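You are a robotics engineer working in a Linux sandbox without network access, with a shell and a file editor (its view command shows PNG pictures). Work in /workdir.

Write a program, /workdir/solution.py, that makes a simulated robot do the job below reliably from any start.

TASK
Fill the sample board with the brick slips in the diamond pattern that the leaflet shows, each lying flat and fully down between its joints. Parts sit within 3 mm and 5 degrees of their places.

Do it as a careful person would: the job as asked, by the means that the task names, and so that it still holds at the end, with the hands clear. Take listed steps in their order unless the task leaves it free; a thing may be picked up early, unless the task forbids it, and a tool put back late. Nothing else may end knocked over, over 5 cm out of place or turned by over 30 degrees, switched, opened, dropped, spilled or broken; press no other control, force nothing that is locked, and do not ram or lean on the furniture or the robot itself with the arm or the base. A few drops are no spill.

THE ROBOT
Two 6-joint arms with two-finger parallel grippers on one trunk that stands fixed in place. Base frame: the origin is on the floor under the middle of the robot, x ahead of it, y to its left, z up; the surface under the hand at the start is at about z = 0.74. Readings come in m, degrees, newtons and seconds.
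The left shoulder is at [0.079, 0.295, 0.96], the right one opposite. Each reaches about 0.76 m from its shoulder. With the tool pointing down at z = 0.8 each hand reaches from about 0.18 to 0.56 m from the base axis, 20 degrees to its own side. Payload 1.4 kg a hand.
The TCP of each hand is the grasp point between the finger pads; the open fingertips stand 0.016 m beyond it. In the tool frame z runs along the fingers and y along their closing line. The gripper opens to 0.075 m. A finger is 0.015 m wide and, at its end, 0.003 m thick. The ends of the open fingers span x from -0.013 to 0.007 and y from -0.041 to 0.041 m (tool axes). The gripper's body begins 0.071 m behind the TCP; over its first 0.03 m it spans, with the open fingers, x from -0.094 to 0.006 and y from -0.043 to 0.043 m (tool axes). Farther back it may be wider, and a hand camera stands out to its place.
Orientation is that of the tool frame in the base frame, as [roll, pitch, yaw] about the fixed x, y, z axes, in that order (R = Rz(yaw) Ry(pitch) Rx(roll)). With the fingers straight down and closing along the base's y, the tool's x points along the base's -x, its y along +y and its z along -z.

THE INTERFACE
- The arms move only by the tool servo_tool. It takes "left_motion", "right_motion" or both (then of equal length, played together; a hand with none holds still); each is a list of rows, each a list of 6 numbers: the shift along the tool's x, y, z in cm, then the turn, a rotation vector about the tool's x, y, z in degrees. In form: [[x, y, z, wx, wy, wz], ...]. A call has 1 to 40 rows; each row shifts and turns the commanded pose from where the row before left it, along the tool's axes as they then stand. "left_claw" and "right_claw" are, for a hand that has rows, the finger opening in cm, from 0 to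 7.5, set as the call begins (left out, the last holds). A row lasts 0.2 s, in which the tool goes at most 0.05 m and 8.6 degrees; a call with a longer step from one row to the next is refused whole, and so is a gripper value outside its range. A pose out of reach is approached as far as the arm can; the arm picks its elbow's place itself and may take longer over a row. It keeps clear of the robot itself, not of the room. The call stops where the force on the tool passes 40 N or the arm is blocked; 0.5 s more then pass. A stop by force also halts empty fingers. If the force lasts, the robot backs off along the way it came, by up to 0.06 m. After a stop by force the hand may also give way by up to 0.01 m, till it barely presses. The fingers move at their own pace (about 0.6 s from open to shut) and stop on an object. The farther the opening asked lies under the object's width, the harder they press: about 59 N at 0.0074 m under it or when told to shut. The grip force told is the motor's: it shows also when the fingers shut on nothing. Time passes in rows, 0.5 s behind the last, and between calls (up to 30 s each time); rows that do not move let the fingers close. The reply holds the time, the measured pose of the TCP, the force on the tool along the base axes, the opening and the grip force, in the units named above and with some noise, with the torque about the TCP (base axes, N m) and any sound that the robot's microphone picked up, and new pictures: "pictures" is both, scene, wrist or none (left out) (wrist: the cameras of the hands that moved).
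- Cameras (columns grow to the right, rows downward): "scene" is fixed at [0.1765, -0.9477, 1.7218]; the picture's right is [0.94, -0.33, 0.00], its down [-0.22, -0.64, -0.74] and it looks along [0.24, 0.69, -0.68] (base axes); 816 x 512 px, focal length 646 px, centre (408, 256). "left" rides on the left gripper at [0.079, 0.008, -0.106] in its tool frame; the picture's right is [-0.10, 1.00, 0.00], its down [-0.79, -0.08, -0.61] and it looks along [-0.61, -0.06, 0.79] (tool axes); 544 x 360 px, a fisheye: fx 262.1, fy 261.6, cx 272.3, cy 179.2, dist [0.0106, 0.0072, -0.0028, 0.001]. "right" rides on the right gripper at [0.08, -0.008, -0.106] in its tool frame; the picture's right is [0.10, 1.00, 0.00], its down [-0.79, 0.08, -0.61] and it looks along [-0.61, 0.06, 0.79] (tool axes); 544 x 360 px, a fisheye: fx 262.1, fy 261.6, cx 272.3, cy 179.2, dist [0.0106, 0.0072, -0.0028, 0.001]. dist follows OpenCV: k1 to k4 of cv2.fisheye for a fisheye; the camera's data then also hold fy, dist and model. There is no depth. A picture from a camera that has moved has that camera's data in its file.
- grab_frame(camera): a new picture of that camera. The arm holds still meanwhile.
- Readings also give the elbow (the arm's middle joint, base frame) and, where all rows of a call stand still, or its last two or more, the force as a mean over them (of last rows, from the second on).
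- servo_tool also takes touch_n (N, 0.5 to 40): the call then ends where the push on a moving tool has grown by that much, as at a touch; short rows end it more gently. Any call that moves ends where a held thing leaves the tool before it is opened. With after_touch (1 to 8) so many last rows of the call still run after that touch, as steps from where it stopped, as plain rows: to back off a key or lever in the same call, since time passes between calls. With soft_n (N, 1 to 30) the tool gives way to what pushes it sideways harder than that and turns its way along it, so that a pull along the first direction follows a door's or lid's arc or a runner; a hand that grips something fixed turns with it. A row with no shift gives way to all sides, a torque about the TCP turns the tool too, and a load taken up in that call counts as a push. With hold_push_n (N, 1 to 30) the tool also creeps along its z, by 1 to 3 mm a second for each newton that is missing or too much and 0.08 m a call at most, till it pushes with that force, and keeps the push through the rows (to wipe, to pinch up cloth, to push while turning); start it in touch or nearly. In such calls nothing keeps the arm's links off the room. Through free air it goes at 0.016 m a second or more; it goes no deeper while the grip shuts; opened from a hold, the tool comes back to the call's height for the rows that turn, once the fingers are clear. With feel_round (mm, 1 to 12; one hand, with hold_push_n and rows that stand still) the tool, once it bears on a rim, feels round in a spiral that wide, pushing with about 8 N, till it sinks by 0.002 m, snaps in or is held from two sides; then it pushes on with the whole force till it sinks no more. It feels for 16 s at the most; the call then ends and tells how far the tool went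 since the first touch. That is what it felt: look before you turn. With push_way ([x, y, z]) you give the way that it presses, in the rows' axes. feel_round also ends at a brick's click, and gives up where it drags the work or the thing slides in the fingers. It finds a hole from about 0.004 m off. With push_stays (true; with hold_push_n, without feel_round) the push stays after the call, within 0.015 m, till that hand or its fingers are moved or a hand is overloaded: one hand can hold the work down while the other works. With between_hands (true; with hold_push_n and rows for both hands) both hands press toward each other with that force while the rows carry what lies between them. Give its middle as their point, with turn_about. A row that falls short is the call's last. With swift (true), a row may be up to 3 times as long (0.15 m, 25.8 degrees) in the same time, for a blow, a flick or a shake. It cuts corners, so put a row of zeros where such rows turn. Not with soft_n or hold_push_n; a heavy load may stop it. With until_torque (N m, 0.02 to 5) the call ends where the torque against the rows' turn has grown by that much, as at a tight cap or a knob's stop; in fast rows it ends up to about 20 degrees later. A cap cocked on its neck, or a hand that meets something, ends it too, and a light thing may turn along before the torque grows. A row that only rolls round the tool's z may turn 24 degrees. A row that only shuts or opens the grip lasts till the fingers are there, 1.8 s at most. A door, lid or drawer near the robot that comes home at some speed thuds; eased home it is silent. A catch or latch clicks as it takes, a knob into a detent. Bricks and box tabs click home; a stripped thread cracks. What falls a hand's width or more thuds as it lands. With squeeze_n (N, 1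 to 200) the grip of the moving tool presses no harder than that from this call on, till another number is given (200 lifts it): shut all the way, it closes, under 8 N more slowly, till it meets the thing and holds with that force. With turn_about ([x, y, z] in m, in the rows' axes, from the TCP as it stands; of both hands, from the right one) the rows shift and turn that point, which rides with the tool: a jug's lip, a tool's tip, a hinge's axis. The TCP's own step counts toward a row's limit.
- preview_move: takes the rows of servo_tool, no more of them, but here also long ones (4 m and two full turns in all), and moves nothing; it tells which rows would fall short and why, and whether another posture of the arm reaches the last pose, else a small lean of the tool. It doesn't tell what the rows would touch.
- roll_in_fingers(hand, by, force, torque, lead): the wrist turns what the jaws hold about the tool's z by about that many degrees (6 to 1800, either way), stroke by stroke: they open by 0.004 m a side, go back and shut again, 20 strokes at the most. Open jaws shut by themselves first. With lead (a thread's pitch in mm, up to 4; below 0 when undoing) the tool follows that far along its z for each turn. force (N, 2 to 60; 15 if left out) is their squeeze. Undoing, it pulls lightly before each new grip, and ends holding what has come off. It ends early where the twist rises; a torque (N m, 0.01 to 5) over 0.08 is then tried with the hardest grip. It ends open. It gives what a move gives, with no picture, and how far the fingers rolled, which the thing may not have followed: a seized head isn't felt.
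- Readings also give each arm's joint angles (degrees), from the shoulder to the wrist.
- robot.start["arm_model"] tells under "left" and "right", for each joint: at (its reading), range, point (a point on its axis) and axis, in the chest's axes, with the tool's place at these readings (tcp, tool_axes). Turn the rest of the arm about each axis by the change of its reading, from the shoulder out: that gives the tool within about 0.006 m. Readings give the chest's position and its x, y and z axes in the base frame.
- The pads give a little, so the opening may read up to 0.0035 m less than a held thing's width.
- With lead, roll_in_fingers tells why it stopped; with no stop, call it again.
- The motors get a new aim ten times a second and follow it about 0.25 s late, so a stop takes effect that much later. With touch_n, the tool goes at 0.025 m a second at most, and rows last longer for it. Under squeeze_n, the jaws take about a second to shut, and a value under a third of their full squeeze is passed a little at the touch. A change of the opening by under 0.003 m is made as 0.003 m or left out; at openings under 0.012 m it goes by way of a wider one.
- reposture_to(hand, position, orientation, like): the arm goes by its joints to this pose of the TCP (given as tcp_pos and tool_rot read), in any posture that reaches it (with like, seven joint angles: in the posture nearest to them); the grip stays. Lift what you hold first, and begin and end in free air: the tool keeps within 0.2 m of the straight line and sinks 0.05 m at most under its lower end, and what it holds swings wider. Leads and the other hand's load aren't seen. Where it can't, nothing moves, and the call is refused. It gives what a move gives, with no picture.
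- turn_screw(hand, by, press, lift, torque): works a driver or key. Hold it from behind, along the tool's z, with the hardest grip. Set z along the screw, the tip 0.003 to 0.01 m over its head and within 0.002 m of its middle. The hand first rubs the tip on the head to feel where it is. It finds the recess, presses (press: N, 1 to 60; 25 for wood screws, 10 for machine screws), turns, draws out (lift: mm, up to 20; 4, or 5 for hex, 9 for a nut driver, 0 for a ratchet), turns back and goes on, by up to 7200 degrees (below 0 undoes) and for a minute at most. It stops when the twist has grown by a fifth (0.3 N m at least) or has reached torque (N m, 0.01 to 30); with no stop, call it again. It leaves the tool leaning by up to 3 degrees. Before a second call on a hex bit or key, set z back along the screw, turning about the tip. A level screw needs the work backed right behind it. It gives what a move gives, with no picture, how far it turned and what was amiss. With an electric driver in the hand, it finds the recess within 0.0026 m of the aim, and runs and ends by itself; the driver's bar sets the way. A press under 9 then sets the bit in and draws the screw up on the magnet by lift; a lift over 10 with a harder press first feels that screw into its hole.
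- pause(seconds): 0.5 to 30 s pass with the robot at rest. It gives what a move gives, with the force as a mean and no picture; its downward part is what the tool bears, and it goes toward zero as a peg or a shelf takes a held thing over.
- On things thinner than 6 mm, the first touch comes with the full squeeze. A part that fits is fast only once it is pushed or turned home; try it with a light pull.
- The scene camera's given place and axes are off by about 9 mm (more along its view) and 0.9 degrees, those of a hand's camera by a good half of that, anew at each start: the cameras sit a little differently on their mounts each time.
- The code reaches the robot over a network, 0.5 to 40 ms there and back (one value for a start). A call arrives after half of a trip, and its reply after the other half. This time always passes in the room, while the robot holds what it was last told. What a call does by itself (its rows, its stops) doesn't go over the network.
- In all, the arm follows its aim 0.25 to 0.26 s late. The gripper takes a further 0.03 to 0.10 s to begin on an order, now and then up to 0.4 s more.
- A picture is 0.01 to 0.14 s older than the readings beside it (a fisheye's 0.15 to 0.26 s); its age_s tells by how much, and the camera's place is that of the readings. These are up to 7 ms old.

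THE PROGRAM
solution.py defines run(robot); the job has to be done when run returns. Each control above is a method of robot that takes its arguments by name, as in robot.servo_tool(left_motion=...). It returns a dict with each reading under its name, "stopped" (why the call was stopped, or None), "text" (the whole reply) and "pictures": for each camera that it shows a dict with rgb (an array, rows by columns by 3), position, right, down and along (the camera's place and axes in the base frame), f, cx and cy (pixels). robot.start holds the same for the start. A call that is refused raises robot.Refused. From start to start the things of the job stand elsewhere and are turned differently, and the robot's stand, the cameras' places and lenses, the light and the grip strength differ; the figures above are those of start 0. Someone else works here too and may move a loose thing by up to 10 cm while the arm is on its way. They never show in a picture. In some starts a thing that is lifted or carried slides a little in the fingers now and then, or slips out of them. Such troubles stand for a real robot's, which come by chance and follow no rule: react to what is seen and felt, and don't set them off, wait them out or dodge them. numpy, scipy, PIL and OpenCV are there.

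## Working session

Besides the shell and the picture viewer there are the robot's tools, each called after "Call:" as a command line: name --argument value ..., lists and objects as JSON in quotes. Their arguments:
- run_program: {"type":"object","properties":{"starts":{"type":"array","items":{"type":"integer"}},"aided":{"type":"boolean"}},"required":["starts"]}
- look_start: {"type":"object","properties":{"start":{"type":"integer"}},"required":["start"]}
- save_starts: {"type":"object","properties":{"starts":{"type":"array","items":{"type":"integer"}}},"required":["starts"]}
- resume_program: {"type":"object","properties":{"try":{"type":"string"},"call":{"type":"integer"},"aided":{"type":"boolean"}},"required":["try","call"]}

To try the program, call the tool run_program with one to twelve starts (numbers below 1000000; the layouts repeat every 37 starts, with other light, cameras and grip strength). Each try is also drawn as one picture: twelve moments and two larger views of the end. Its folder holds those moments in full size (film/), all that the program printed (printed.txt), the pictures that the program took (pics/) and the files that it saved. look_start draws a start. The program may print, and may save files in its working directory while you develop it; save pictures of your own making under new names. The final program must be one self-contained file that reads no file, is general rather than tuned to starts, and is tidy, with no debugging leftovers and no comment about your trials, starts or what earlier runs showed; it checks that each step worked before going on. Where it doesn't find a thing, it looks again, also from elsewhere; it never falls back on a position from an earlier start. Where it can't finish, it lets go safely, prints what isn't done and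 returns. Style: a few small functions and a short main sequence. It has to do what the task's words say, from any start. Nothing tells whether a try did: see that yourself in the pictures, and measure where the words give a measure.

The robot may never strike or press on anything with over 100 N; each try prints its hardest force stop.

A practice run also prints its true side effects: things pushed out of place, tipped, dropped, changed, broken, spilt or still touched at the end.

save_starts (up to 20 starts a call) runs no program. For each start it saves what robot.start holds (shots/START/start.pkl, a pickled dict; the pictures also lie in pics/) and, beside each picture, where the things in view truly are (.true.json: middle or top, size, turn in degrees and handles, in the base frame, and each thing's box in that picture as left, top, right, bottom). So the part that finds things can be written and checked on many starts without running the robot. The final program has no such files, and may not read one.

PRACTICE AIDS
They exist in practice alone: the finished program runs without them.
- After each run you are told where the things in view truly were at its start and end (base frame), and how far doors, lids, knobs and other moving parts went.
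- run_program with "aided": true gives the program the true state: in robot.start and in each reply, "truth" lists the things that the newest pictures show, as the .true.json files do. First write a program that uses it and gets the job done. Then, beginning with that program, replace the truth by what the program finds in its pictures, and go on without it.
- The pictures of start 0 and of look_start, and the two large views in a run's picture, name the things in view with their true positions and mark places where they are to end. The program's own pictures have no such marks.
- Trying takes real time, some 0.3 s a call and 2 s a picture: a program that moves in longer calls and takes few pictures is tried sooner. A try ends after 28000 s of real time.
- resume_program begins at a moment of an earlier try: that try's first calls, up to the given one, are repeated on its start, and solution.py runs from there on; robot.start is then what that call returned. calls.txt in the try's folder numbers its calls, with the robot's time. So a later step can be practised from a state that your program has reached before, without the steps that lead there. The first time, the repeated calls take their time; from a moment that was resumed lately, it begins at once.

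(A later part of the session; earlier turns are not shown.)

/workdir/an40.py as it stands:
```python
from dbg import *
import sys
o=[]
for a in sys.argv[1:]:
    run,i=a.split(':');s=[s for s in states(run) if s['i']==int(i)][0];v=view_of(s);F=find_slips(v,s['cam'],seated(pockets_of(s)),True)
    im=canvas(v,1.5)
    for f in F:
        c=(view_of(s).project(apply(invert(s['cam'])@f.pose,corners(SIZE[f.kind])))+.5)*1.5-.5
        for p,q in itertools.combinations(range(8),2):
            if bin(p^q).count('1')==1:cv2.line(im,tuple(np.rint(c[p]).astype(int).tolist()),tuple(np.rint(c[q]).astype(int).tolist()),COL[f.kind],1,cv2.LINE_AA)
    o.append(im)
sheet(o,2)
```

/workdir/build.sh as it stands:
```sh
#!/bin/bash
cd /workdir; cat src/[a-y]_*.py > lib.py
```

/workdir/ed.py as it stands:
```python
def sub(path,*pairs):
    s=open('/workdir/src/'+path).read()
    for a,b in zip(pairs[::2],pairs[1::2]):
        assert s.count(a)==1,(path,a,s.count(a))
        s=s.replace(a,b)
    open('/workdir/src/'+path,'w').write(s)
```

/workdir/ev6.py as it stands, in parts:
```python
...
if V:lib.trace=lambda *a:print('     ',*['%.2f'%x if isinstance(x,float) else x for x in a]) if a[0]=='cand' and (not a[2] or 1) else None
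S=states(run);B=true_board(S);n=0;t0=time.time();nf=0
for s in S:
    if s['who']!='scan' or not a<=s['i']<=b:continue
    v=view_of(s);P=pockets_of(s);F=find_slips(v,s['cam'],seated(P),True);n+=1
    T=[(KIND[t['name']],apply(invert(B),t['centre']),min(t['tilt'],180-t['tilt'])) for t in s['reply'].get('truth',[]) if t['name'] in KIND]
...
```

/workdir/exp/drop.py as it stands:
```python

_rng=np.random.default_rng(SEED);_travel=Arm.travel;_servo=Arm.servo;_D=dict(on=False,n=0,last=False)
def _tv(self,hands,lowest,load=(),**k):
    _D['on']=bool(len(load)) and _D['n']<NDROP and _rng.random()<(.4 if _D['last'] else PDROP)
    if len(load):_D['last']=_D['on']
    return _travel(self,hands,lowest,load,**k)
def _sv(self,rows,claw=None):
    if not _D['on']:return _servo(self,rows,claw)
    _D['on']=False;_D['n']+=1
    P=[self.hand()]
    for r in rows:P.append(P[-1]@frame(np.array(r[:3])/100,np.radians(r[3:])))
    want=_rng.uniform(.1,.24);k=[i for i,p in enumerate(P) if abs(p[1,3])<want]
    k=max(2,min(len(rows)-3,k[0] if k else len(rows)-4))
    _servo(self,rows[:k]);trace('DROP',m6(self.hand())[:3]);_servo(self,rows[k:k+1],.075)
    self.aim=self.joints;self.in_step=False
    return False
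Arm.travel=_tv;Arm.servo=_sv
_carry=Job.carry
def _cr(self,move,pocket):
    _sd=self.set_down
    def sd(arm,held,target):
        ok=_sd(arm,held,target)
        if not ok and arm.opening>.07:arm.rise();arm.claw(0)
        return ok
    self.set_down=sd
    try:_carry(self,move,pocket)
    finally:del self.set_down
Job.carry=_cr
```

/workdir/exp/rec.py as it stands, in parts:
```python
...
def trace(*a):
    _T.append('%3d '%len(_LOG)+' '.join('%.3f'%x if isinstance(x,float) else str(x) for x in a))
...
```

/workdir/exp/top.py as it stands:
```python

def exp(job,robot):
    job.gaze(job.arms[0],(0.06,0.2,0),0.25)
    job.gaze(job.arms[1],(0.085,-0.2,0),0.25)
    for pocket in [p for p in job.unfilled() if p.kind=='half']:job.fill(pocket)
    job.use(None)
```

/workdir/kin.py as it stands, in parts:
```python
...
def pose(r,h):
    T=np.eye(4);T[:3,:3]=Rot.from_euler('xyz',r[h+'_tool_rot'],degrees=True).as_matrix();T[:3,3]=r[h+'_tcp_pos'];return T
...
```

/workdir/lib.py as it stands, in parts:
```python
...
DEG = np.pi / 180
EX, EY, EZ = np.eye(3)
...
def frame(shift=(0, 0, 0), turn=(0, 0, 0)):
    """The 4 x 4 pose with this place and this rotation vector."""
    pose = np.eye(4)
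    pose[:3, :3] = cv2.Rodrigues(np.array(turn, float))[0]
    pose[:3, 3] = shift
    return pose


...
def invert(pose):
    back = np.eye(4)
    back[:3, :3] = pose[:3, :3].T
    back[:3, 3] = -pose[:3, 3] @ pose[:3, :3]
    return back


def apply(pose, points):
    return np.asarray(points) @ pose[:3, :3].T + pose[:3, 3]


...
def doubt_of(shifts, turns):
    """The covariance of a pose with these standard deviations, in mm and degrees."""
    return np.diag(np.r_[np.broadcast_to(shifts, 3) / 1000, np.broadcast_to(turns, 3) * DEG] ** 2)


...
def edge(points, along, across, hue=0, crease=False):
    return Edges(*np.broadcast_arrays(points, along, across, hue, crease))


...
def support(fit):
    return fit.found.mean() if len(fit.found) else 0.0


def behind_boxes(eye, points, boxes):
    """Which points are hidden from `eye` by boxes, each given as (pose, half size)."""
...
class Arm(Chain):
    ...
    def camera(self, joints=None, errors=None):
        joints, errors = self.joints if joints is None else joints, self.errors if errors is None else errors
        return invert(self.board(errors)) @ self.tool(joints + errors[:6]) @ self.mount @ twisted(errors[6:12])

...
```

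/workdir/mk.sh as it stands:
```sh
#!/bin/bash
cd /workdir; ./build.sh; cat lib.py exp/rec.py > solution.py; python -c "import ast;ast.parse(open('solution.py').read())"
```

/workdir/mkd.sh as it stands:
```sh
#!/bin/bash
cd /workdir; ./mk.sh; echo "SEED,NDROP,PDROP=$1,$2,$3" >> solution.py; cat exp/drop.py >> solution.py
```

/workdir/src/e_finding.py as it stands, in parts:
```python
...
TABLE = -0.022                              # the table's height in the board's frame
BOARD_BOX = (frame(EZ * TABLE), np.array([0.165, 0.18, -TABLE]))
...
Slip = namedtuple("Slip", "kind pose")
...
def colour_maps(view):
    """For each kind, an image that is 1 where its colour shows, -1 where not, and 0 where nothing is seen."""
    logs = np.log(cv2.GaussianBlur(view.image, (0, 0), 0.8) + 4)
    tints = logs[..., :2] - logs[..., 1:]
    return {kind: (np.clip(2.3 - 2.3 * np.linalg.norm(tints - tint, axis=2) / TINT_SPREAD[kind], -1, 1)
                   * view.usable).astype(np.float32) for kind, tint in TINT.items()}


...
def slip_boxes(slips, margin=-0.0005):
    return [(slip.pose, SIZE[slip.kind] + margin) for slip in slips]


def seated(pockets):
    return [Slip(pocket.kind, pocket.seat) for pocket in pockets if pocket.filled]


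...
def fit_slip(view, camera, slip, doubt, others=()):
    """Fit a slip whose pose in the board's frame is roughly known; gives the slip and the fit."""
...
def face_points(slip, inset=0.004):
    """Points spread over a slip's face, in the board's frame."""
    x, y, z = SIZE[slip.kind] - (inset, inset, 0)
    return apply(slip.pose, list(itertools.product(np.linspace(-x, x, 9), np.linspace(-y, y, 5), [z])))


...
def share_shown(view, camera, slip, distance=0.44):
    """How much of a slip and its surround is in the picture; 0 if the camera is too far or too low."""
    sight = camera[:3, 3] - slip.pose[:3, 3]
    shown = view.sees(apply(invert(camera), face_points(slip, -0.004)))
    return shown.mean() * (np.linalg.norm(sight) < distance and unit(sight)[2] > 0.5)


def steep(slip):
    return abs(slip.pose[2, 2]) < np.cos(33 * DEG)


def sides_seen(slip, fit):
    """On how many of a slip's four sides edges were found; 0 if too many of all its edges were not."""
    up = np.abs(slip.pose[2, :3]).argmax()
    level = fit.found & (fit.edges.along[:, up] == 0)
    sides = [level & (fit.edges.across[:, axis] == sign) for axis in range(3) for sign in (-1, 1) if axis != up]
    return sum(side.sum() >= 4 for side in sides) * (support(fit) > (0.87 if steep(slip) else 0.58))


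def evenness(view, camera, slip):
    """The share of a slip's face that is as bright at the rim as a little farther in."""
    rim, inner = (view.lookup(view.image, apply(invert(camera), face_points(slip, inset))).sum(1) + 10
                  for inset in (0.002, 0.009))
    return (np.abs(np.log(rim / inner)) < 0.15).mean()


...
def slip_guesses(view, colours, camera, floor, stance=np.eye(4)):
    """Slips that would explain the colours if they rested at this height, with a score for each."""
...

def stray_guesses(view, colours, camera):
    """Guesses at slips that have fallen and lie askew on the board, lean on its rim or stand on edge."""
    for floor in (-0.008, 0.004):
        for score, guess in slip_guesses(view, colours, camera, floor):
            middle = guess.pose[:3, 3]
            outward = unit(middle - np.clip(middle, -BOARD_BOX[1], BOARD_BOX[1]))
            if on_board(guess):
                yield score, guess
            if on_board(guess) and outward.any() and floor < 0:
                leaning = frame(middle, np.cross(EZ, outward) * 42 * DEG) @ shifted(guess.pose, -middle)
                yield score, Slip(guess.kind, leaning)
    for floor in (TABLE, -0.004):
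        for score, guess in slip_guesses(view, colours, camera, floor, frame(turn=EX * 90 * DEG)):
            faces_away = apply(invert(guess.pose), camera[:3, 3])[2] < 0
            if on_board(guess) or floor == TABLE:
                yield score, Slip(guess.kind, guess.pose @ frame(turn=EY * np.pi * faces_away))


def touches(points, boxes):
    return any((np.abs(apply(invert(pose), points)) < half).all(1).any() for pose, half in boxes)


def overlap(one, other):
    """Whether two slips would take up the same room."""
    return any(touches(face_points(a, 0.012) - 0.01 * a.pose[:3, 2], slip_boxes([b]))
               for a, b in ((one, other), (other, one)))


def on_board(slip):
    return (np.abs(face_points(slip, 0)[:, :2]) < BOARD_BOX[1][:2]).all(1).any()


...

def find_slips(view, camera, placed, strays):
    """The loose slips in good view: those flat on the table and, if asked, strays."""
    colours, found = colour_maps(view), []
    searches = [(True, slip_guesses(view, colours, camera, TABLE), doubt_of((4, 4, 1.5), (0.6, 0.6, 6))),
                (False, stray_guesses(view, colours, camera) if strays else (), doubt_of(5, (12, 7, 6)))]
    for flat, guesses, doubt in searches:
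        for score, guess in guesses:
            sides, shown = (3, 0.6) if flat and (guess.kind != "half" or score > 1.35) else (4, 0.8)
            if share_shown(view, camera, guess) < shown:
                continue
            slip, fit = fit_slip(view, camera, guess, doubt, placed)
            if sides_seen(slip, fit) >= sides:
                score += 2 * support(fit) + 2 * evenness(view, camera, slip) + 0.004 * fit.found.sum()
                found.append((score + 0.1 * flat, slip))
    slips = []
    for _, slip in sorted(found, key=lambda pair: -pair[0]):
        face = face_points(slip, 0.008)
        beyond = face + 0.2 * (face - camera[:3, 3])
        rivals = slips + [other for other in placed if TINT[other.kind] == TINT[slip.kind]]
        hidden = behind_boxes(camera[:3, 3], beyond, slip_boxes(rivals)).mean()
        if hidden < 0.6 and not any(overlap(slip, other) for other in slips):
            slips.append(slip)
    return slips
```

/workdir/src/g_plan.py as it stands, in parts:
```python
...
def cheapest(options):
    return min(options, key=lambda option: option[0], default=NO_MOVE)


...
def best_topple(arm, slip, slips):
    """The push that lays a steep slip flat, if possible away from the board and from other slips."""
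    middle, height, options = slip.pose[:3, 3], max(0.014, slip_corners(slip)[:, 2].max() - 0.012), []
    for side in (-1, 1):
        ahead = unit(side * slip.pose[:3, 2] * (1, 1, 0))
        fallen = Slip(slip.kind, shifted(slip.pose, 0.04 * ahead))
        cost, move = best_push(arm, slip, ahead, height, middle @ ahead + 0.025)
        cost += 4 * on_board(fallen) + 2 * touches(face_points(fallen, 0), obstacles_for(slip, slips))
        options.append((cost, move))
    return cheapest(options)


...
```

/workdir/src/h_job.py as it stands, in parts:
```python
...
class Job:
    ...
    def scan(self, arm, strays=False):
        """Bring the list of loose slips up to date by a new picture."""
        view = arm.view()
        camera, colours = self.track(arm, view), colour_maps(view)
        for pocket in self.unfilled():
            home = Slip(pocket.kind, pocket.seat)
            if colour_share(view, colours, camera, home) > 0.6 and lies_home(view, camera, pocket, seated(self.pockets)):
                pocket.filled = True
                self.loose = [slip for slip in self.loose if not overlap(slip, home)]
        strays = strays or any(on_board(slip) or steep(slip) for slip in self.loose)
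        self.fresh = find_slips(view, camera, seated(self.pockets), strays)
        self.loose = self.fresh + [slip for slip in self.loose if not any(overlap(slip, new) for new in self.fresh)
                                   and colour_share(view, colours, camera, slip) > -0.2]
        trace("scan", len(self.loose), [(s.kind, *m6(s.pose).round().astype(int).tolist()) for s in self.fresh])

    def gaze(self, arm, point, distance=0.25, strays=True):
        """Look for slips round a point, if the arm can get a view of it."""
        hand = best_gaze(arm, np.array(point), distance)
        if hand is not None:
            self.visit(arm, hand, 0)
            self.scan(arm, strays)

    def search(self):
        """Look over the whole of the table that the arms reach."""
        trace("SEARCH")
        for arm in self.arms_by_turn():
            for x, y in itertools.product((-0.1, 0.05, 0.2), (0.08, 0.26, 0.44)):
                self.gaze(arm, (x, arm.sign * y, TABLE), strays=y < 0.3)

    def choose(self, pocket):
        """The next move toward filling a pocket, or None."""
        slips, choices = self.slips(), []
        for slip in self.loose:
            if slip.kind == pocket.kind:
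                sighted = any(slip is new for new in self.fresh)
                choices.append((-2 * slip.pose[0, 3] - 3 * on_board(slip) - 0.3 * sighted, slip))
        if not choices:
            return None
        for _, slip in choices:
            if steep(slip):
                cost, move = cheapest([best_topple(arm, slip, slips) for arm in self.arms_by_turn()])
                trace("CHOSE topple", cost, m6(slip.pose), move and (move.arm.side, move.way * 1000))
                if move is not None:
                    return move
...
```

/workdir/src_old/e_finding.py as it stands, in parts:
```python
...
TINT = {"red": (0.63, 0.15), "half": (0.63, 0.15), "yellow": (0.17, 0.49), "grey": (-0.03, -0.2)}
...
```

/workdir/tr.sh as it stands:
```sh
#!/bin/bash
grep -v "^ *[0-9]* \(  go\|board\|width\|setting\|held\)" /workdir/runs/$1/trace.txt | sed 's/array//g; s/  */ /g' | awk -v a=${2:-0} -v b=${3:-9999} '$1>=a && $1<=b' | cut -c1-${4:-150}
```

View /workdir/v/a.png

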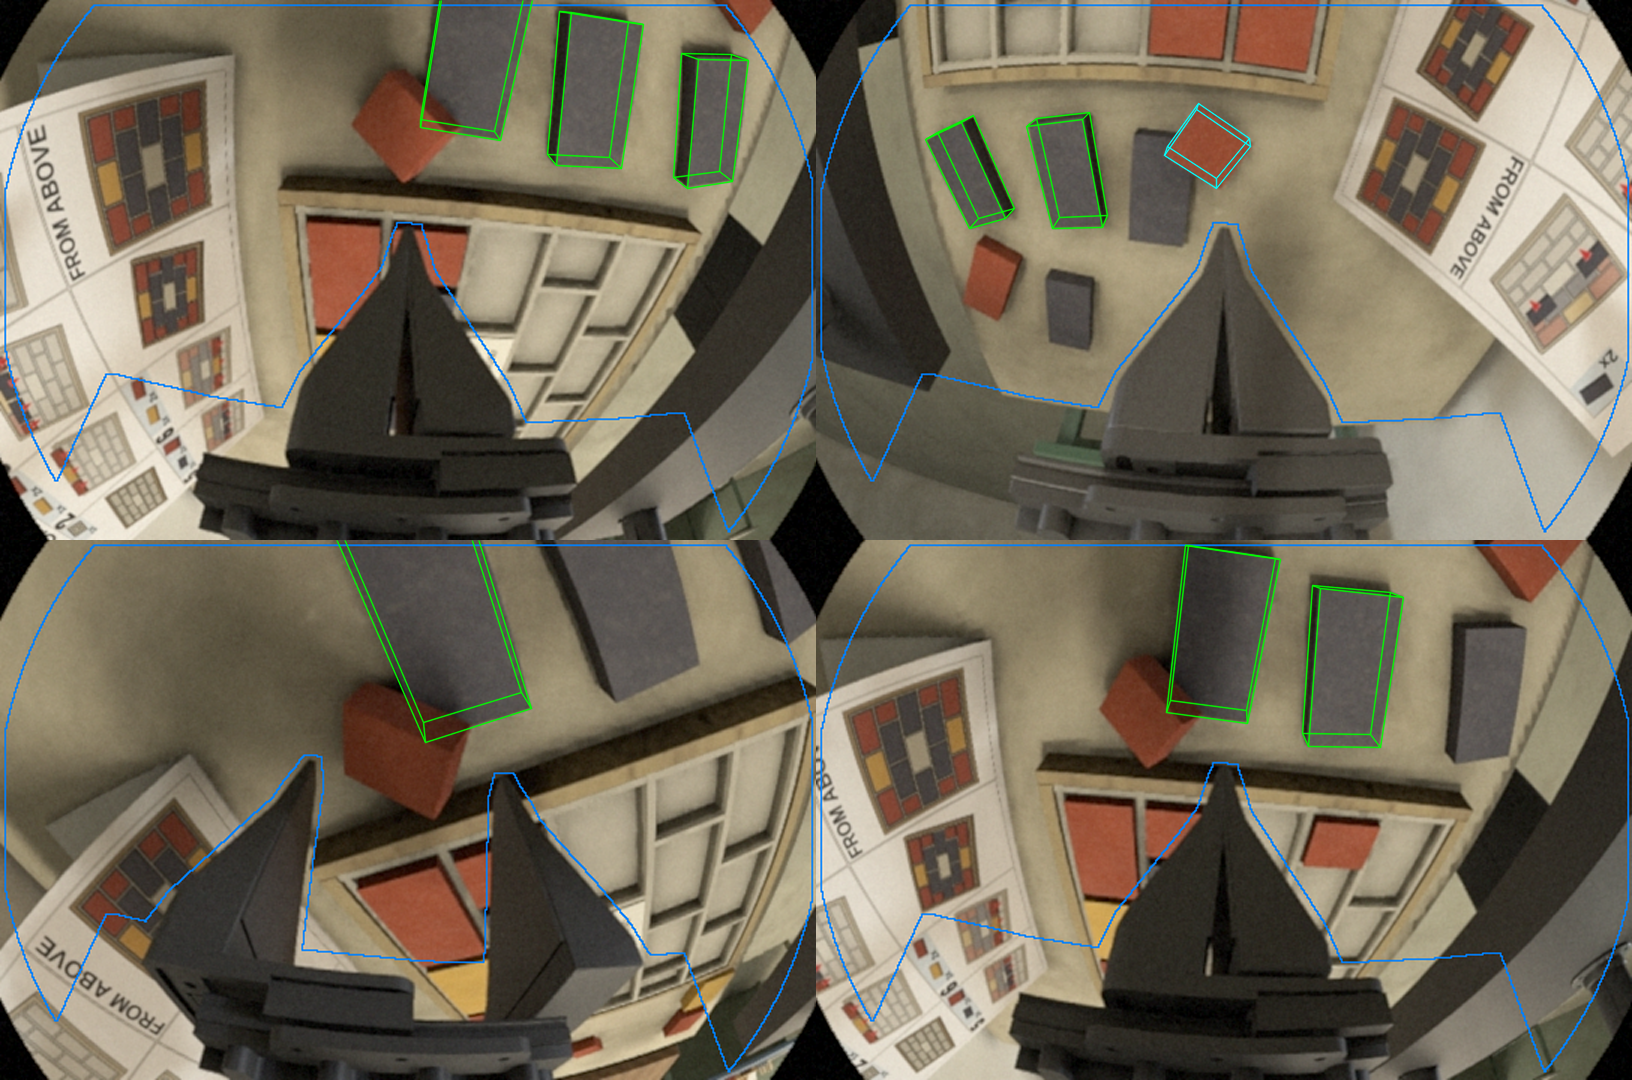

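```bash
cd /workdir && python - <<'EOF'
s=open('src/e_finding.py').read()
a=s.index('def stray_guesses');b=s.index('def touches')
s=s[:a]+'''def stray_guesses(view, colours, camera):
    """Guesses at slips that have fallen: they may lie on something, lean on it or stand on edge."""
    yield from slip_guesses(view, colours, camera, 0.004)
    for score, guess in slip_guesses(view, colours, camera, -0.008):
        tips = [EX * 0, EX * 36, EX * -36] + ([] if guess.kind == "half" else [EY * 16, EY * -16])
        for tip in tips:
            yield score, Slip(guess.kind, guess.pose @ frame(turn=tip * DEG))
    for floor in (TABLE, -0.004):
        for score, guess in slip_guesses(view, colours, camera, floor, frame(turn=EX * 90 * DEG)):
            faces_away = apply(invert(guess.pose), camera[:3, 3])[2] < 0
            yield score, Slip(guess.kind, guess.pose @ frame(turn=EY * np.pi * faces_away))


'''+s[b:]
a=s.index('def find_slips')
s=s[:a]+'''def explained(camera, slip, others):
    """Whether other slips of its colour show where this one would."""
    face, alikes = face_points(slip, 0.008), [other for other in others if TINT[other.kind] == TINT[slip.kind]]
    return behind_boxes(camera[:3, 3], face + 0.2 * (face - camera[:3, 3]), slip_boxes(alikes)).mean() > 0.6


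def find_slips(view, camera, placed, strays):
    """The loose slips in good view: those flat on the table and, if asked, strays."""
    colours, found, sure, slips = colour_maps(view), [], list(placed), []
    searches = [(True, slip_guesses(view, colours, camera, TABLE), doubt_of((4, 4, 1.5), (0.6, 0.6, 6))),
                (False, stray_guesses(view, colours, camera) if strays else (), doubt_of(5, (12, 7, 6)))]
    for flat, guesses, doubt in searches:
        for score, guess in guesses:
            sides, shown = (3, 0.6) if flat and (guess.kind != "half" or score > 1.35) else (4, 0.8)
            if share_shown(view, camera, guess) < shown or (not flat and explained(camera, guess, sure)):
                continue
            slip, fit = fit_slip(view, camera, guess, doubt, placed)
            if sides_seen(slip, fit) >= sides:
                score += 2 * support(fit) + 2 * evenness(view, camera, slip) + 0.004 * fit.found.sum()
                found.append((score + 0.1 * flat, slip))
                sure += [slip] * bool(flat and support(fit) > 0.9 and slip.kind != "half")
                trace("cand", slip.kind, flat, score, support(fit), evenness(view, camera, slip), fit.found.sum(), slip.pose[:3, 3] * 1000, np.degrees(np.arccos(min(1, abs(slip.pose[2, 2])))))
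    for _, slip in sorted(found, key=lambda pair: -pair[0]):
        if not explained(camera, slip, slips + placed) and not any(overlap(slip, other) for other in slips):
            slips.append(slip)
    return slips
'''
open('src/e_finding.py','w').write(s)
EOF
./build.sh; sed -i 's/^S=states(run);B=true_board(S)/S=states(run);B=true_board(states("028_start39") if "start39" in run else S)/' ev6.py
export OMP_NUM_THREADS=1; (python ev6.py 030_start39 > /tmp/o1 2>&1; python ev6.py 028_start38 >> /tmp/o1 2>&1 ) &  (python ev6.py 028_start49 > /tmp/o2 2>&1; python ev6.py 028_start50 >> /tmp/o2 2>&1); wait; cat /tmp/o1 /tmp/o2 | cut -c1-130
```

```text
start39 4 ok  half [ 62. 214.  -0.] 90 | true [ 60. 214.   0.] 90
start39 8 ok  half [  86. -212.    2.] 88 | true [  85. -213.    0.] 90
start39 16 ok  half [  85. -229.    7.] 26 | true [  85. -229.    3.] 30
start39 18 BAD grey [ 347. -211.    7.] 11 | true [  47. -275.  -12.] 0
start39 20 BAD half [  83. -233.   15.] 21 | true [  85. -229.    3.] 30
start39 20 MISS half [  85. -229.    3.] 30 cam [  86. -291.  243.]
start39 22 BAD half [  81. -230.    3.] 15 | true [  85. -229.    3.] 30
start39 22 BAD red [-129. -377.   14.] 4 | true [-147. -397.  -12.] 0
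start39 22 MISS half [  85. -229.    3.] 30 cam [  84. -127.  288.]
start39 25 ok  half [ 62. 214.   0.] 90 | true [ 60. 214.   0.] 90
start39 33 BAD half [ 61. 201.   8.] 9 | true [ 60. 197.   1.] 48
start39 33 MISS half [ 60. 197.   1.] 48 cam [ 58. 273. 231.]
start39 65 ok  half [  85. -230.    3.] 31 | true [  85. -229.    3.] 30
start39 102 BAD grey [350.  39.   5.] 12 | true [60. 55.  0.] 0
start39 111 ok  half [  84. -229.    4.] 31 | true [  85. -229.    3.] 30
start39 113 BAD half [  71. -249.   18.] 29 | true [  85. -229.    3.] 30
start39 113 MISS half [  85. -229.    3.] 30 cam [-101. -512.  217.]
start39 115 ok  half [  84. -231.    3.] 29 | true [  85. -229.    3.] 30
start39 117 ok  half [  82. -232.   13.] 28 | true [  85. -229.    3.] 30
start39 123 ok  half [  84. -233.   10.] 39 | true [  85. -229.    3.] 30
030_start39 30 scans 58 found 3.99 s each
start38 26 BAD yellow [-45. 420.  -4.] 9 | true [-42. 418. -12.] 0
start38 669 BAD half [ -62. -137.    9.] 9 | true [ -59. -137.    0.] 0
start38 685 BAD half [ -59. -137.    4.] 12 | true [ -59. -137.    0.] 0
start38 725 BAD half [ -60. -138.    6.] 9 | true [ -59. -137.    0.] 0
028_start38 62 scans 128 found 3.47 s each
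start49 223 BAD half [  86. -199.   -1.] 3 | true [  84. -197.    1.] 48
start49 223 MISS half [  84. -197.    1.] 48 cam [  71. -230.  267.]
start49 225 MISS half [  84. -197.    1.] 48 cam [  99. -308.  152.]
start49 227 BAD half [  85. -194.    4.] 21 | true [  84. -197.    1.] 48
start49 227 MISS half [  84. -197.    1.] 48 cam [  80. -198.  216.]
028_start49 52 scans 141 found 3.84 s each
start50 98 BAD half [ 91. 385.   3.] 7 | true [ 96. 406. -12.] 0
start50 158 BAD half [ 194. -362.   -0.] 13 | true [ 212. -377.  -12.] 0
start50 270 MISS half [ 63. 202.   0.] 40 cam [ -0. 138. 234.]
start50 272 BAD half [ 63. 205.   9.] 5 | true [ 63. 202.   0.] 40
start50 272 MISS half [ 63. 202.   0.] 40 cam [ 74. 233. 268.]
start50 274 BAD half [ 65. 204.   1.] 27 | true [ 63. 202.   0.] 40
start50 274 MISS half [ 63. 202.   0.] 40 cam [ 60. 313. 176.]
start50 276 BAD half [ 63. 201.   1.] 6 | true [ 63. 202.   0.] 40
start50 276 MISS half [ 63. 202.   0.] 40 cam [ 62. 204. 228.]
028_start50 45 scans 126 found 3.18 s each
```

```bash
cd /workdir && cat > /tmp/e4.py <<'EOF'
import sys; sys.path.insert(0,'/workdir')
from ed import sub
sub('e_finding.py',
'''        tips = [EX * 0, EX * 36, EX * -36] + ([] if guess.kind == "half" else [EY * 16, EY * -16])
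        for tip in tips:
''','''        lengthwise = 40 if guess.kind == "half" else 16
        for tip in (EX * 0, EX * 40, EX * -40, EY * lengthwise, EY * -lengthwise):
''','(0.87 if steep(slip) else 0.58)','(0.58 if up == 2 else 0.87)')
EOF
python /tmp/e4.py; ./build.sh; for a in "030_start39 20 22" "030_start39 33 33" "028_start49 223 227" "028_start50 272 276"; do python ev6.py $a v | awk '/cand half/ {if ($5>0.75) print} !/cand/ {print}' | cut -c1-110 | sed 's/  */ /g'; done
```

```text
 cand half False 4.53 0.80 0.71 35 [ 83.11 -232.84 15.43] 20.95
 cand half False 5.01 0.83 0.87 59 [ 84.47 -228.8 3.84] 24.77
 cand half False 5.11 0.80 0.96 48 [ 80.84 -227.43 9.18] 13.41
 cand half False 5.52 0.93 0.98 63 [ 81.24 -230.1 3.23] 14.98
 cand half False 5.38 0.86 0.98 61 [ 82.89 -230.62 3.14] 31.28
 cand half False 5.54 0.95 0.98 57 [ 80.64 -230.27 4.21] 24.74
start39 22 BAD red [-129. -377. 14.] 4 | true [-147. -397. -12.] 0
030_start39 2 scans 9 found 3.73 s each
 cand half False 4.83 0.87 0.76 52 [ 61.36 200.77 7.77] 9.17
 cand half False 5.66 1.00 1.00 71 [ 61.3 197.36 0.78] 47.17
start39 33 ok half [ 61. 197. 1.] 47 | true [ 60. 197. 1.] 48
030_start39 1 scans 2 found 3.6 s each
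 cand half False 4.78 0.86 0.80 38 [ 86.37 -200.25 2.78] 1.77
 cand half False 5.59 1.00 0.96 71 [ 86.26 -199.16 -1.6 ] 48.11
start49 223 ok half [ 86. -199. -2.] 48 | true [ 84. -197. 1.] 48
 cand half False 5.43 1.00 0.96 44 [ 84.88 -199.65 2.79] 41.66
start49 225 ok half [ 85. -200. 3.] 42 | true [ 84. -197. 1.] 48
 cand half False 4.66 0.77 0.87 43 [ 84.85 -193.8 4.11] 21.41
 cand half False 5.63 1.00 1.00 71 [ 84.62 -197.41 0.25] 48.37
start49 227 ok half [ 85. -197. 0.] 48 | true [ 84. -197. 1.] 48
028_start49 3 scans 10 found 3.01 s each
 cand half True 5.35 0.96 0.93 69 [177.35 374.16 -12.49] 0.15
 cand half False 4.94 0.86 0.87 38 [ 63.03 204.94 9.4 ] 4.86
 cand half False 4.89 0.92 0.76 55 [ 63.51 200.34 25.39] 13.30
 cand half False 5.63 1.00 0.98 71 [ 62.76 202.68 -0.42] 39.05
start50 272 ok half [ 63. 203. -0.] 39 | true [ 63. 202. 0.] 40
 cand half False 5.07 0.77 0.96 61 [ 64.38 205.06 0.91] 23.97
 cand half False 5.54 1.00 1.00 44 [ 63.29 202.78 1.05] 39.20
start50 274 ok half [ 63. 203. 1.] 39 | true [ 63. 202. 0.] 40
 cand half False 5.16 0.89 0.93 62 [ 63.35 200.78 1.42] 5.94
 cand half False 5.02 0.82 0.93 36 [ 63.43 200.28 0.57] 8.42
 cand half False 5.66 1.00 1.00 71 [ 63.4 201.65 -0.37] 39.50
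start50 276 ok half [ 63. 202. -0.] 39 | true [ 63. 202. 0.] 40
028_start50 3 scans 11 found 3.51 s each
```

```bash
cd /workdir && cat > /tmp/e5.py <<'EOF'
import sys; sys.path.insert(0,'/workdir')
from ed import sub
sub('e_finding.py',
'''def find_slips(view, camera, placed, strays):
''','''def propped(camera, slip, others):
    """Whether a slip stands on edge, or has the board or one of the others under it."""
    props = slip_boxes([other for other in others if not explained(camera, slip, [other])], 0.003) + [BOARD_BOX]
    back = face_points(slip, 0) - 0.02 * slip.pose[:3, 2]
    return abs(slip.pose[2, 2]) < 0.5 or touches(back * (1, 1, 0) + EZ * TABLE / 2, props)


def find_slips(view, camera, placed, known, strays):
''',
'''    searches = [(True, slip_guesses(view, colours, camera, TABLE), doubt_of((4, 4, 1.5), (0.6, 0.6, 6))),
                (False, stray_guesses(view, colours, camera) if strays else (), doubt_of(5, (12, 7, 6)))]
    for flat, guesses, doubt in searches:
        for score, guess in guesses:
            sides, shown = (3, 0.6) if flat and (guess.kind != "half" or score > 1.35) else (4, 0.8)
            if share_shown(view, camera, guess) < shown or (not flat and explained(camera, guess, sure)):
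                continue
            slip, fit = fit_slip(view, camera, guess, doubt, placed)
            if sides_seen(slip, fit) >= sides:
''','''    searches = [(True, slip_guesses(view, colours, camera, TABLE), doubt_of((4, 4, 1.5), (0.6, 0.6, 6))),
                (False, stray_guesses(view, colours, camera) if strays else (), doubt_of(5, (12, 7, 6)))]
    for flat, guesses, doubt in searches:
        for score, guess in guesses:
            sides, shown = (3, 0.6) if flat and (guess.kind != "half" or score > 1.35) else (4, 0.8)
            if share_shown(view, camera, guess) < shown or (not flat and explained(camera, guess, sure)):
                continue
            slip, fit = fit_slip(view, camera, guess, doubt, placed)
            if sides_seen(slip, fit) >= sides and (flat or propped(camera, slip, known + sure)):
''',
'''def steep(slip):
''','''def raised(slip):
    return slip.pose[2, 3] > TABLE + 0.016


def steep(slip):
''')
sub('h_job.py',
'''        strays = strays or any(on_board(slip) or steep(slip) for slip in self.loose)
        self.fresh = find_slips(view, camera, seated(self.pockets), strays)
''','''        self.fresh = find_slips(view, camera, seated(self.pockets), self.loose, strays or any(map(raised, self.loose)))
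''','- 3 * on_board(slip) -','- 3 * raised(slip) -',
'self.gaze(arm, (x, arm.sign * y, TABLE), strays=y < 0.3)','self.gaze(arm, (x, arm.sign * y, TABLE))')
EOF
python /tmp/e5.py; ./build.sh; sed -i 's/seated(P),True)/seated(P),[Slip(*x) for x in s["loose"]],True)/' ev6.py; sed -i 's/seated(pockets_of(s)),True)/seated(pockets_of(s)),[Slip(*x) for x in s["loose"]],True)/' an40.py
export OMP_NUM_THREADS=1; (python ev6.py 030_start39 > /tmp/o1 2>&1; python ev6.py 028_start38 >> /tmp/o1 2>&1;  ) &  (python ev6.py 028_start49 > /tmp/o2 2>&1; python ev6.py 028_start50 >> /tmp/o2 2>&1); wait; cat /tmp/o1 /tmp/o2 | grep -v " ok " | cut -c1-130
```

```text
start39 22 BAD red [-129. -377.   14.] 4 | true [-147. -397.  -12.] 0
start39 65 MISS half [  85. -229.    3.] 30 cam [  46. -308.  154.]
start39 111 MISS half [  85. -229.    3.] 30 cam [ -97. -329.  220.]
start39 113 BAD half [  71. -249.   18.] 29 | true [  85. -229.    3.] 30
start39 113 MISS half [  85. -229.    3.] 30 cam [-101. -512.  217.]
030_start39 30 scans 52 found 3.89 s each
start38 669 BAD half [ -62. -137.    9.] 9 | true [ -59. -137.    0.] 0
start38 685 BAD half [ -59. -137.    4.] 12 | true [ -59. -137.    0.] 0
start38 725 BAD half [ -60. -138.    6.] 9 | true [ -59. -137.    0.] 0
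028_start38 62 scans 125 found 3.75 s each
028_start49 52 scans 142 found 3.74 s each
start50 359 BAD half [170. 355.   6.] 18 | true [178. 374. -12.] 0
028_start50 45 scans 121 found 3.66 s each
```

```bash
cd /workdir && python - <<'EOF'
s=open('src/e_finding.py').read()
a=s.index('def find_slips')
s=s[:a]+'''def find_slips(view, camera, placed, known, strays):
    """The loose slips in good view: those flat on the table and, if asked, strays."""
    colours, found, slips = colour_maps(view), [], []

    def try_out(score, guess, doubt, sides):
        slip, fit = fit_slip(view, camera, guess, doubt, placed)
        score += 2 * support(fit) + 2 * evenness(view, camera, slip) + 0.004 * fit.found.sum()
        return [(score, slip, support(fit))] if sides_seen(slip, fit) >= sides else []

    for score, guess in slip_guesses(view, colours, camera, TABLE):
        sides, shown = (3, 0.6) if guess.kind != "half" or score > 1.35 else (4, 0.8)
        if share_shown(view, camera, guess) >= shown:
            found += try_out(score + 0.1, guess, doubt_of((4, 4, 1.5), (0.6, 0.6, 6)), sides)
    sure = placed + [slip for _, slip, share in found if share > 0.9 and slip.kind != "half"]
    props = known + [slip for _, slip, _ in found]
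    for score, guess in stray_guesses(view, colours, camera) if strays else ():
        if share_shown(view, camera, guess, 0.34) >= 0.8 and not explained(camera, guess, sure):
            found += [new for new in try_out(score, guess, doubt_of(5, (12, 7, 6)), 4) if propped(camera, new[1], props)]
    for _, slip, _ in sorted(found, key=lambda option: -option[0]):
        if not explained(camera, slip, slips + placed) and not any(overlap(slip, other) for other in slips):
            slips.append(slip)
    return slips
'''
open('src/e_finding.py','w').write(s)
EOF
./build.sh; export OMP_NUM_THREADS=1; (python ev6.py 030_start39 > /tmp/o1 2>&1; python ev6.py 024_start54 >> /tmp/o1 2>&1;  ) &  (python ev6.py 028_start50 > /tmp/o2 2>&1; python ev6.py 024_start41 >> /tmp/o2 2>&1); wait; cat /tmp/o1 /tmp/o2 | grep -v " ok " | cut -c1-130
```

```text
start39 113 MISS half [  85. -229.    3.] 30 cam [-101. -512.  217.]
030_start39 30 scans 52 found 3.46 s each
024_start54 30 scans 104 found 3.54 s each
start50 359 BAD half [170. 355.   6.] 18 | true [178. 374. -12.] 0
028_start50 45 scans 121 found 3.55 s each
start41 113 BAD grey [  87. -264.  -15.] 0 | true [  76. -294.  -12.] 0
024_start41 28 scans 79 found 3.29 s each
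```

```bash
cd /workdir && python mkr.py 028_start39 349 exp/top.py
```

```text
(no output)
```

Call:
resume_program --try "028_start39" --call 348 --aided true

```text
start 39: the program ran to its end; ended at 985 s after 142 calls; force stops 0; side effects: none; picture: runs/031_start39/film.png
truly, at the start (base frame, m): red brick slip middle [0.501, -0.218, 0.75], turned -81.0 degrees; yellow brick slip middle [0.33, 0.445, 0.75], turned -99.0 degrees; red brick slip middle [0.228, -0.347, 0.75], turned -118.0 degrees; red half slip middle [0.575, -0.341, 0.75], turned -72.0 degrees; grey brick slip middle [0.332, 0.322, 0.75], turned -93.0 degrees; grey brick slip middle [0.34, -0.215, 0.75], turned 97.0 degrees; red half slip middle [0.513, 0.448, 0.75], turned 120.0 degrees; grey brick slip middle [0.321, -0.381, 0.75], turned -98.0 degrees; grey brick slip middle [0.422, -0.225, 0.75], turned -93.0 degrees; red half slip middle [0.453, -0.335, 0.75], turned -75.0 degrees; grey brick slip middle [0.508, 0.302, 0.75], turned -94.0 degrees; grey brick slip middle [0.235, -0.22, 0.75], turned -72.0 degrees; red half slip middle [0.413, 0.426, 0.75], turned -73.0 degrees; red brick slip middle [0.416, 0.324, 0.75], turned -94.0 degrees; yellow brick slip middle [0.222, 0.323, 0.75], turned -99.0 degrees; red brick slip middle [0.233, 0.467, 0.75], turned -99.0 degrees
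truly, at the end (base frame, m): red brick slip middle [0.495, -0.06, 0.762], turned 90.0 degrees; yellow brick slip middle [0.496, 0.051, 0.762], turned 90.0 degrees; red brick slip middle [0.228, -0.347, 0.75], turned -118.0 degrees; red half slip middle [0.315, -0.087, 0.762], turned 90.0 degrees; grey brick slip middle [0.435, 0.105, 0.762], turned -90.0 degrees; grey brick slip middle [0.34, -0.215, 0.75], turned 97.0 degrees; red half slip middle [0.435, 0.188, 0.762], turned 90.0 degrees; grey brick slip middle [0.321, -0.381, 0.75], turned -98.0 degrees; grey brick slip middle [0.422, -0.225, 0.75], turned -93.0 degrees; red half slip middle [0.436, -0.087, 0.762], turned 90.0 degrees; grey brick slip middle [0.435, -0.004, 0.762], turned -91.0 degrees; grey brick slip middle [0.235, -0.22, 0.75], turned -72.0 degrees; red half slip middle [0.316, 0.187, 0.762], turned -90.0 degrees; red brick slip middle [0.495, 0.16, 0.762], turned -90.0 degrees; yellow brick slip middle [0.222, 0.323, 0.75], turned -99.0 degrees; red brick slip middle [0.233, 0.467, 0.75], turned -99.0 degrees
```

```bash
cd /workdir && ./tr.sh 031_start39 0 999 130 | grep -v "CHECK\|off\|DOWN"; sed -i 's/want=_rng.uniform(.1,.24)/want=_rng.uniform(.12,.34)/' exp/drop.py; ./mkd.sh 11 7 0.5
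```

```text
 4 scan 9 [('yellow', -152, 274, -12, 0, 0, 80), ('half', 62, 214, -1, -70, -69, -69)]
 8 scan 10 [('half', 87, -209, 2, 93, 65, -75), ('grey', -35, -265, -13, 0, 0, 98), ('grey', -140, -271, -13, 0, 0, 107)]
 8 CHOSE topple 2.000 [ 86.9 -208.9 1.7 92.5 65.5 -75.4] ('right', ([-13.9, -40.9, -0. ]))
 16 scan 10 [('half', 85, -220, 0, -18, 38, 47), ('grey', -35, -266, -13, 0, -1, 97), ('grey', -141, -271, -13, 0, -1, 107), ('gre
 16 CHOSE topple 2.000 [ 85.5 -219.7 0. -18.2 38.4 47.5] ('right', ([-33.7, -40.5, -0. ]))
 25 scan 10 [('half', 88, -221, 0, -15, 37, 39), ('grey', -35, -265, -13, 0, -1, 97), ('grey', 47, -276, -11, 0, 0, 87), ('grey', 
 25 CHOSE topple 2.000 [ 87.9 -221.2 -0. -14.7 36.9 39.2] ('right', ([-39.5, -35.7, -0. ]))
 33 scan 10 [('half', 89, -225, 0, -9, 36, 25), ('grey', -35, -266, -13, 0, -1, 97), ('grey', 47, -276, -11, 0, 0, 87)]
 33 CHOSE topple 2.000 [ 89.4 -224.6 -0.1 -9.1 35.9 25. ] ('right', ([-47.6, -24.4, -0. ]))
 43 scan 10 [('half', 90, -226, -1, -5, 36, 15), ('grey', -35, -265, -13, 0, 0, 97), ('grey', 47, -276, -11, 0, 0, 87)]
 43 CHOSE topple 0.000 [ 90.3 -226.5 -0.8 -5.3 35.7 14.7] ('right', ([ 51.3, 14.8, 0. ]))
 51 scan 10 [('half', 100, -224, -13, 0, 0, 11), ('grey', -36, -265, -13, 0, 0, 97), ('grey', 45, -275, -13, 0, 0, 88)]
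 51 CHOSE topple 0.000 [ 61.7 214. -0.7 -70.4 -69. -69.5] ('left', ([ -0.6, -39.2, 0. ]))
 51 ASIDE
 54 scan 10 [('yellow', -152, 274, -11, 0, 0, 80), ('half', 62, 214, 0, -70, -69, -70)]
 54 CHOSE topple 0.000 [ 61.9 214.4 0.3 -70.4 -69. -69.6] ('left', ([ -0.6, -39.2, 0. ]))
 62 scan 10 [('half', 61, 197, 1, -37, 37, 84), ('yellow', -152, 274, -12, 0, 0, 80)]
 62 CHOSE topple 0.000 [ 61.4 197.2 0.8 -37.1 37.1 84.2] ('left', ([ 0. , 51.6, 0. ]))
 70 scan 10 [('yellow', -152, 274, -12, 0, 0, 80), ('half', 62, 210, -12, 0, 0, 90)]
 70 CHOSE half 1 -0.424 ('Carry', False, 'left', ([ 61.8, 209.7, -11.8, -0.2, 0.2, 90.4]))
 72 scan 10 [('half', 62, 210, -12, 0, 0, 90), ('yellow', -151, 275, -11, 0, 0, 80)]
 72 CHOSE half 1 -0.923 ('Carry', False, 'left', ([ 61.7, 210.3, -11.9, -0.3, 0.4, 90.4]))
 94 CHOSE half 3 -0.199 ('Carry', False, 'right', ([ 99.7, -223.6, -13.1, -0.1, -0. , 10.7]))
 97 scan 9 [('half', 100, -225, -12, 0, 0, 11), ('grey', 47, -276, -11, 0, 0, 87)]
 97 CHOSE half 3 -1.000 ('Carry', False, 'right', ([ 100.2, -224.8, -12.4, -0. , -0.2, 10.8]))
117 CHOSE half 3 -0.078 ('Carry', False, 'left', ([ 39. , 376.5, -13.4, -0.1, 0.4, 107.1]))
120 scan 8 [('half', 40, 377, -13, 0, 0, 107), ('yellow', -153, 274, -13, 0, 0, 80), ('red', -140, 418, -12, 0, 0, 80)]
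120 CHOSE half 3 -0.880 ('Carry', False, 'left', ([ 39.8, 376.6, -13.1, -0.3, 0.3, 106.9]))
143 cpu 51.040
```

```bash
cd /workdir && cat > /tmp/e6.py <<'EOF'
import sys; sys.path.insert(0,'/workdir')
from ed import sub
sub('g_plan.py',
'''        options.append((cost, move))
    return cheapest(options)''','''        options.append((cost - 3 * side * slip.pose[2, 2], move))
    return cheapest(options)''',
'''"""The push that lays a steep slip flat, if possible away from the board and from other slips."""''',
'''"""The push that lays a steep slip flat: if possible downhill, and away from the board and other slips."""''')
EOF
python /tmp/e6.py; ./mkd.sh 11 7 0.5
```

```text
(no output)
```

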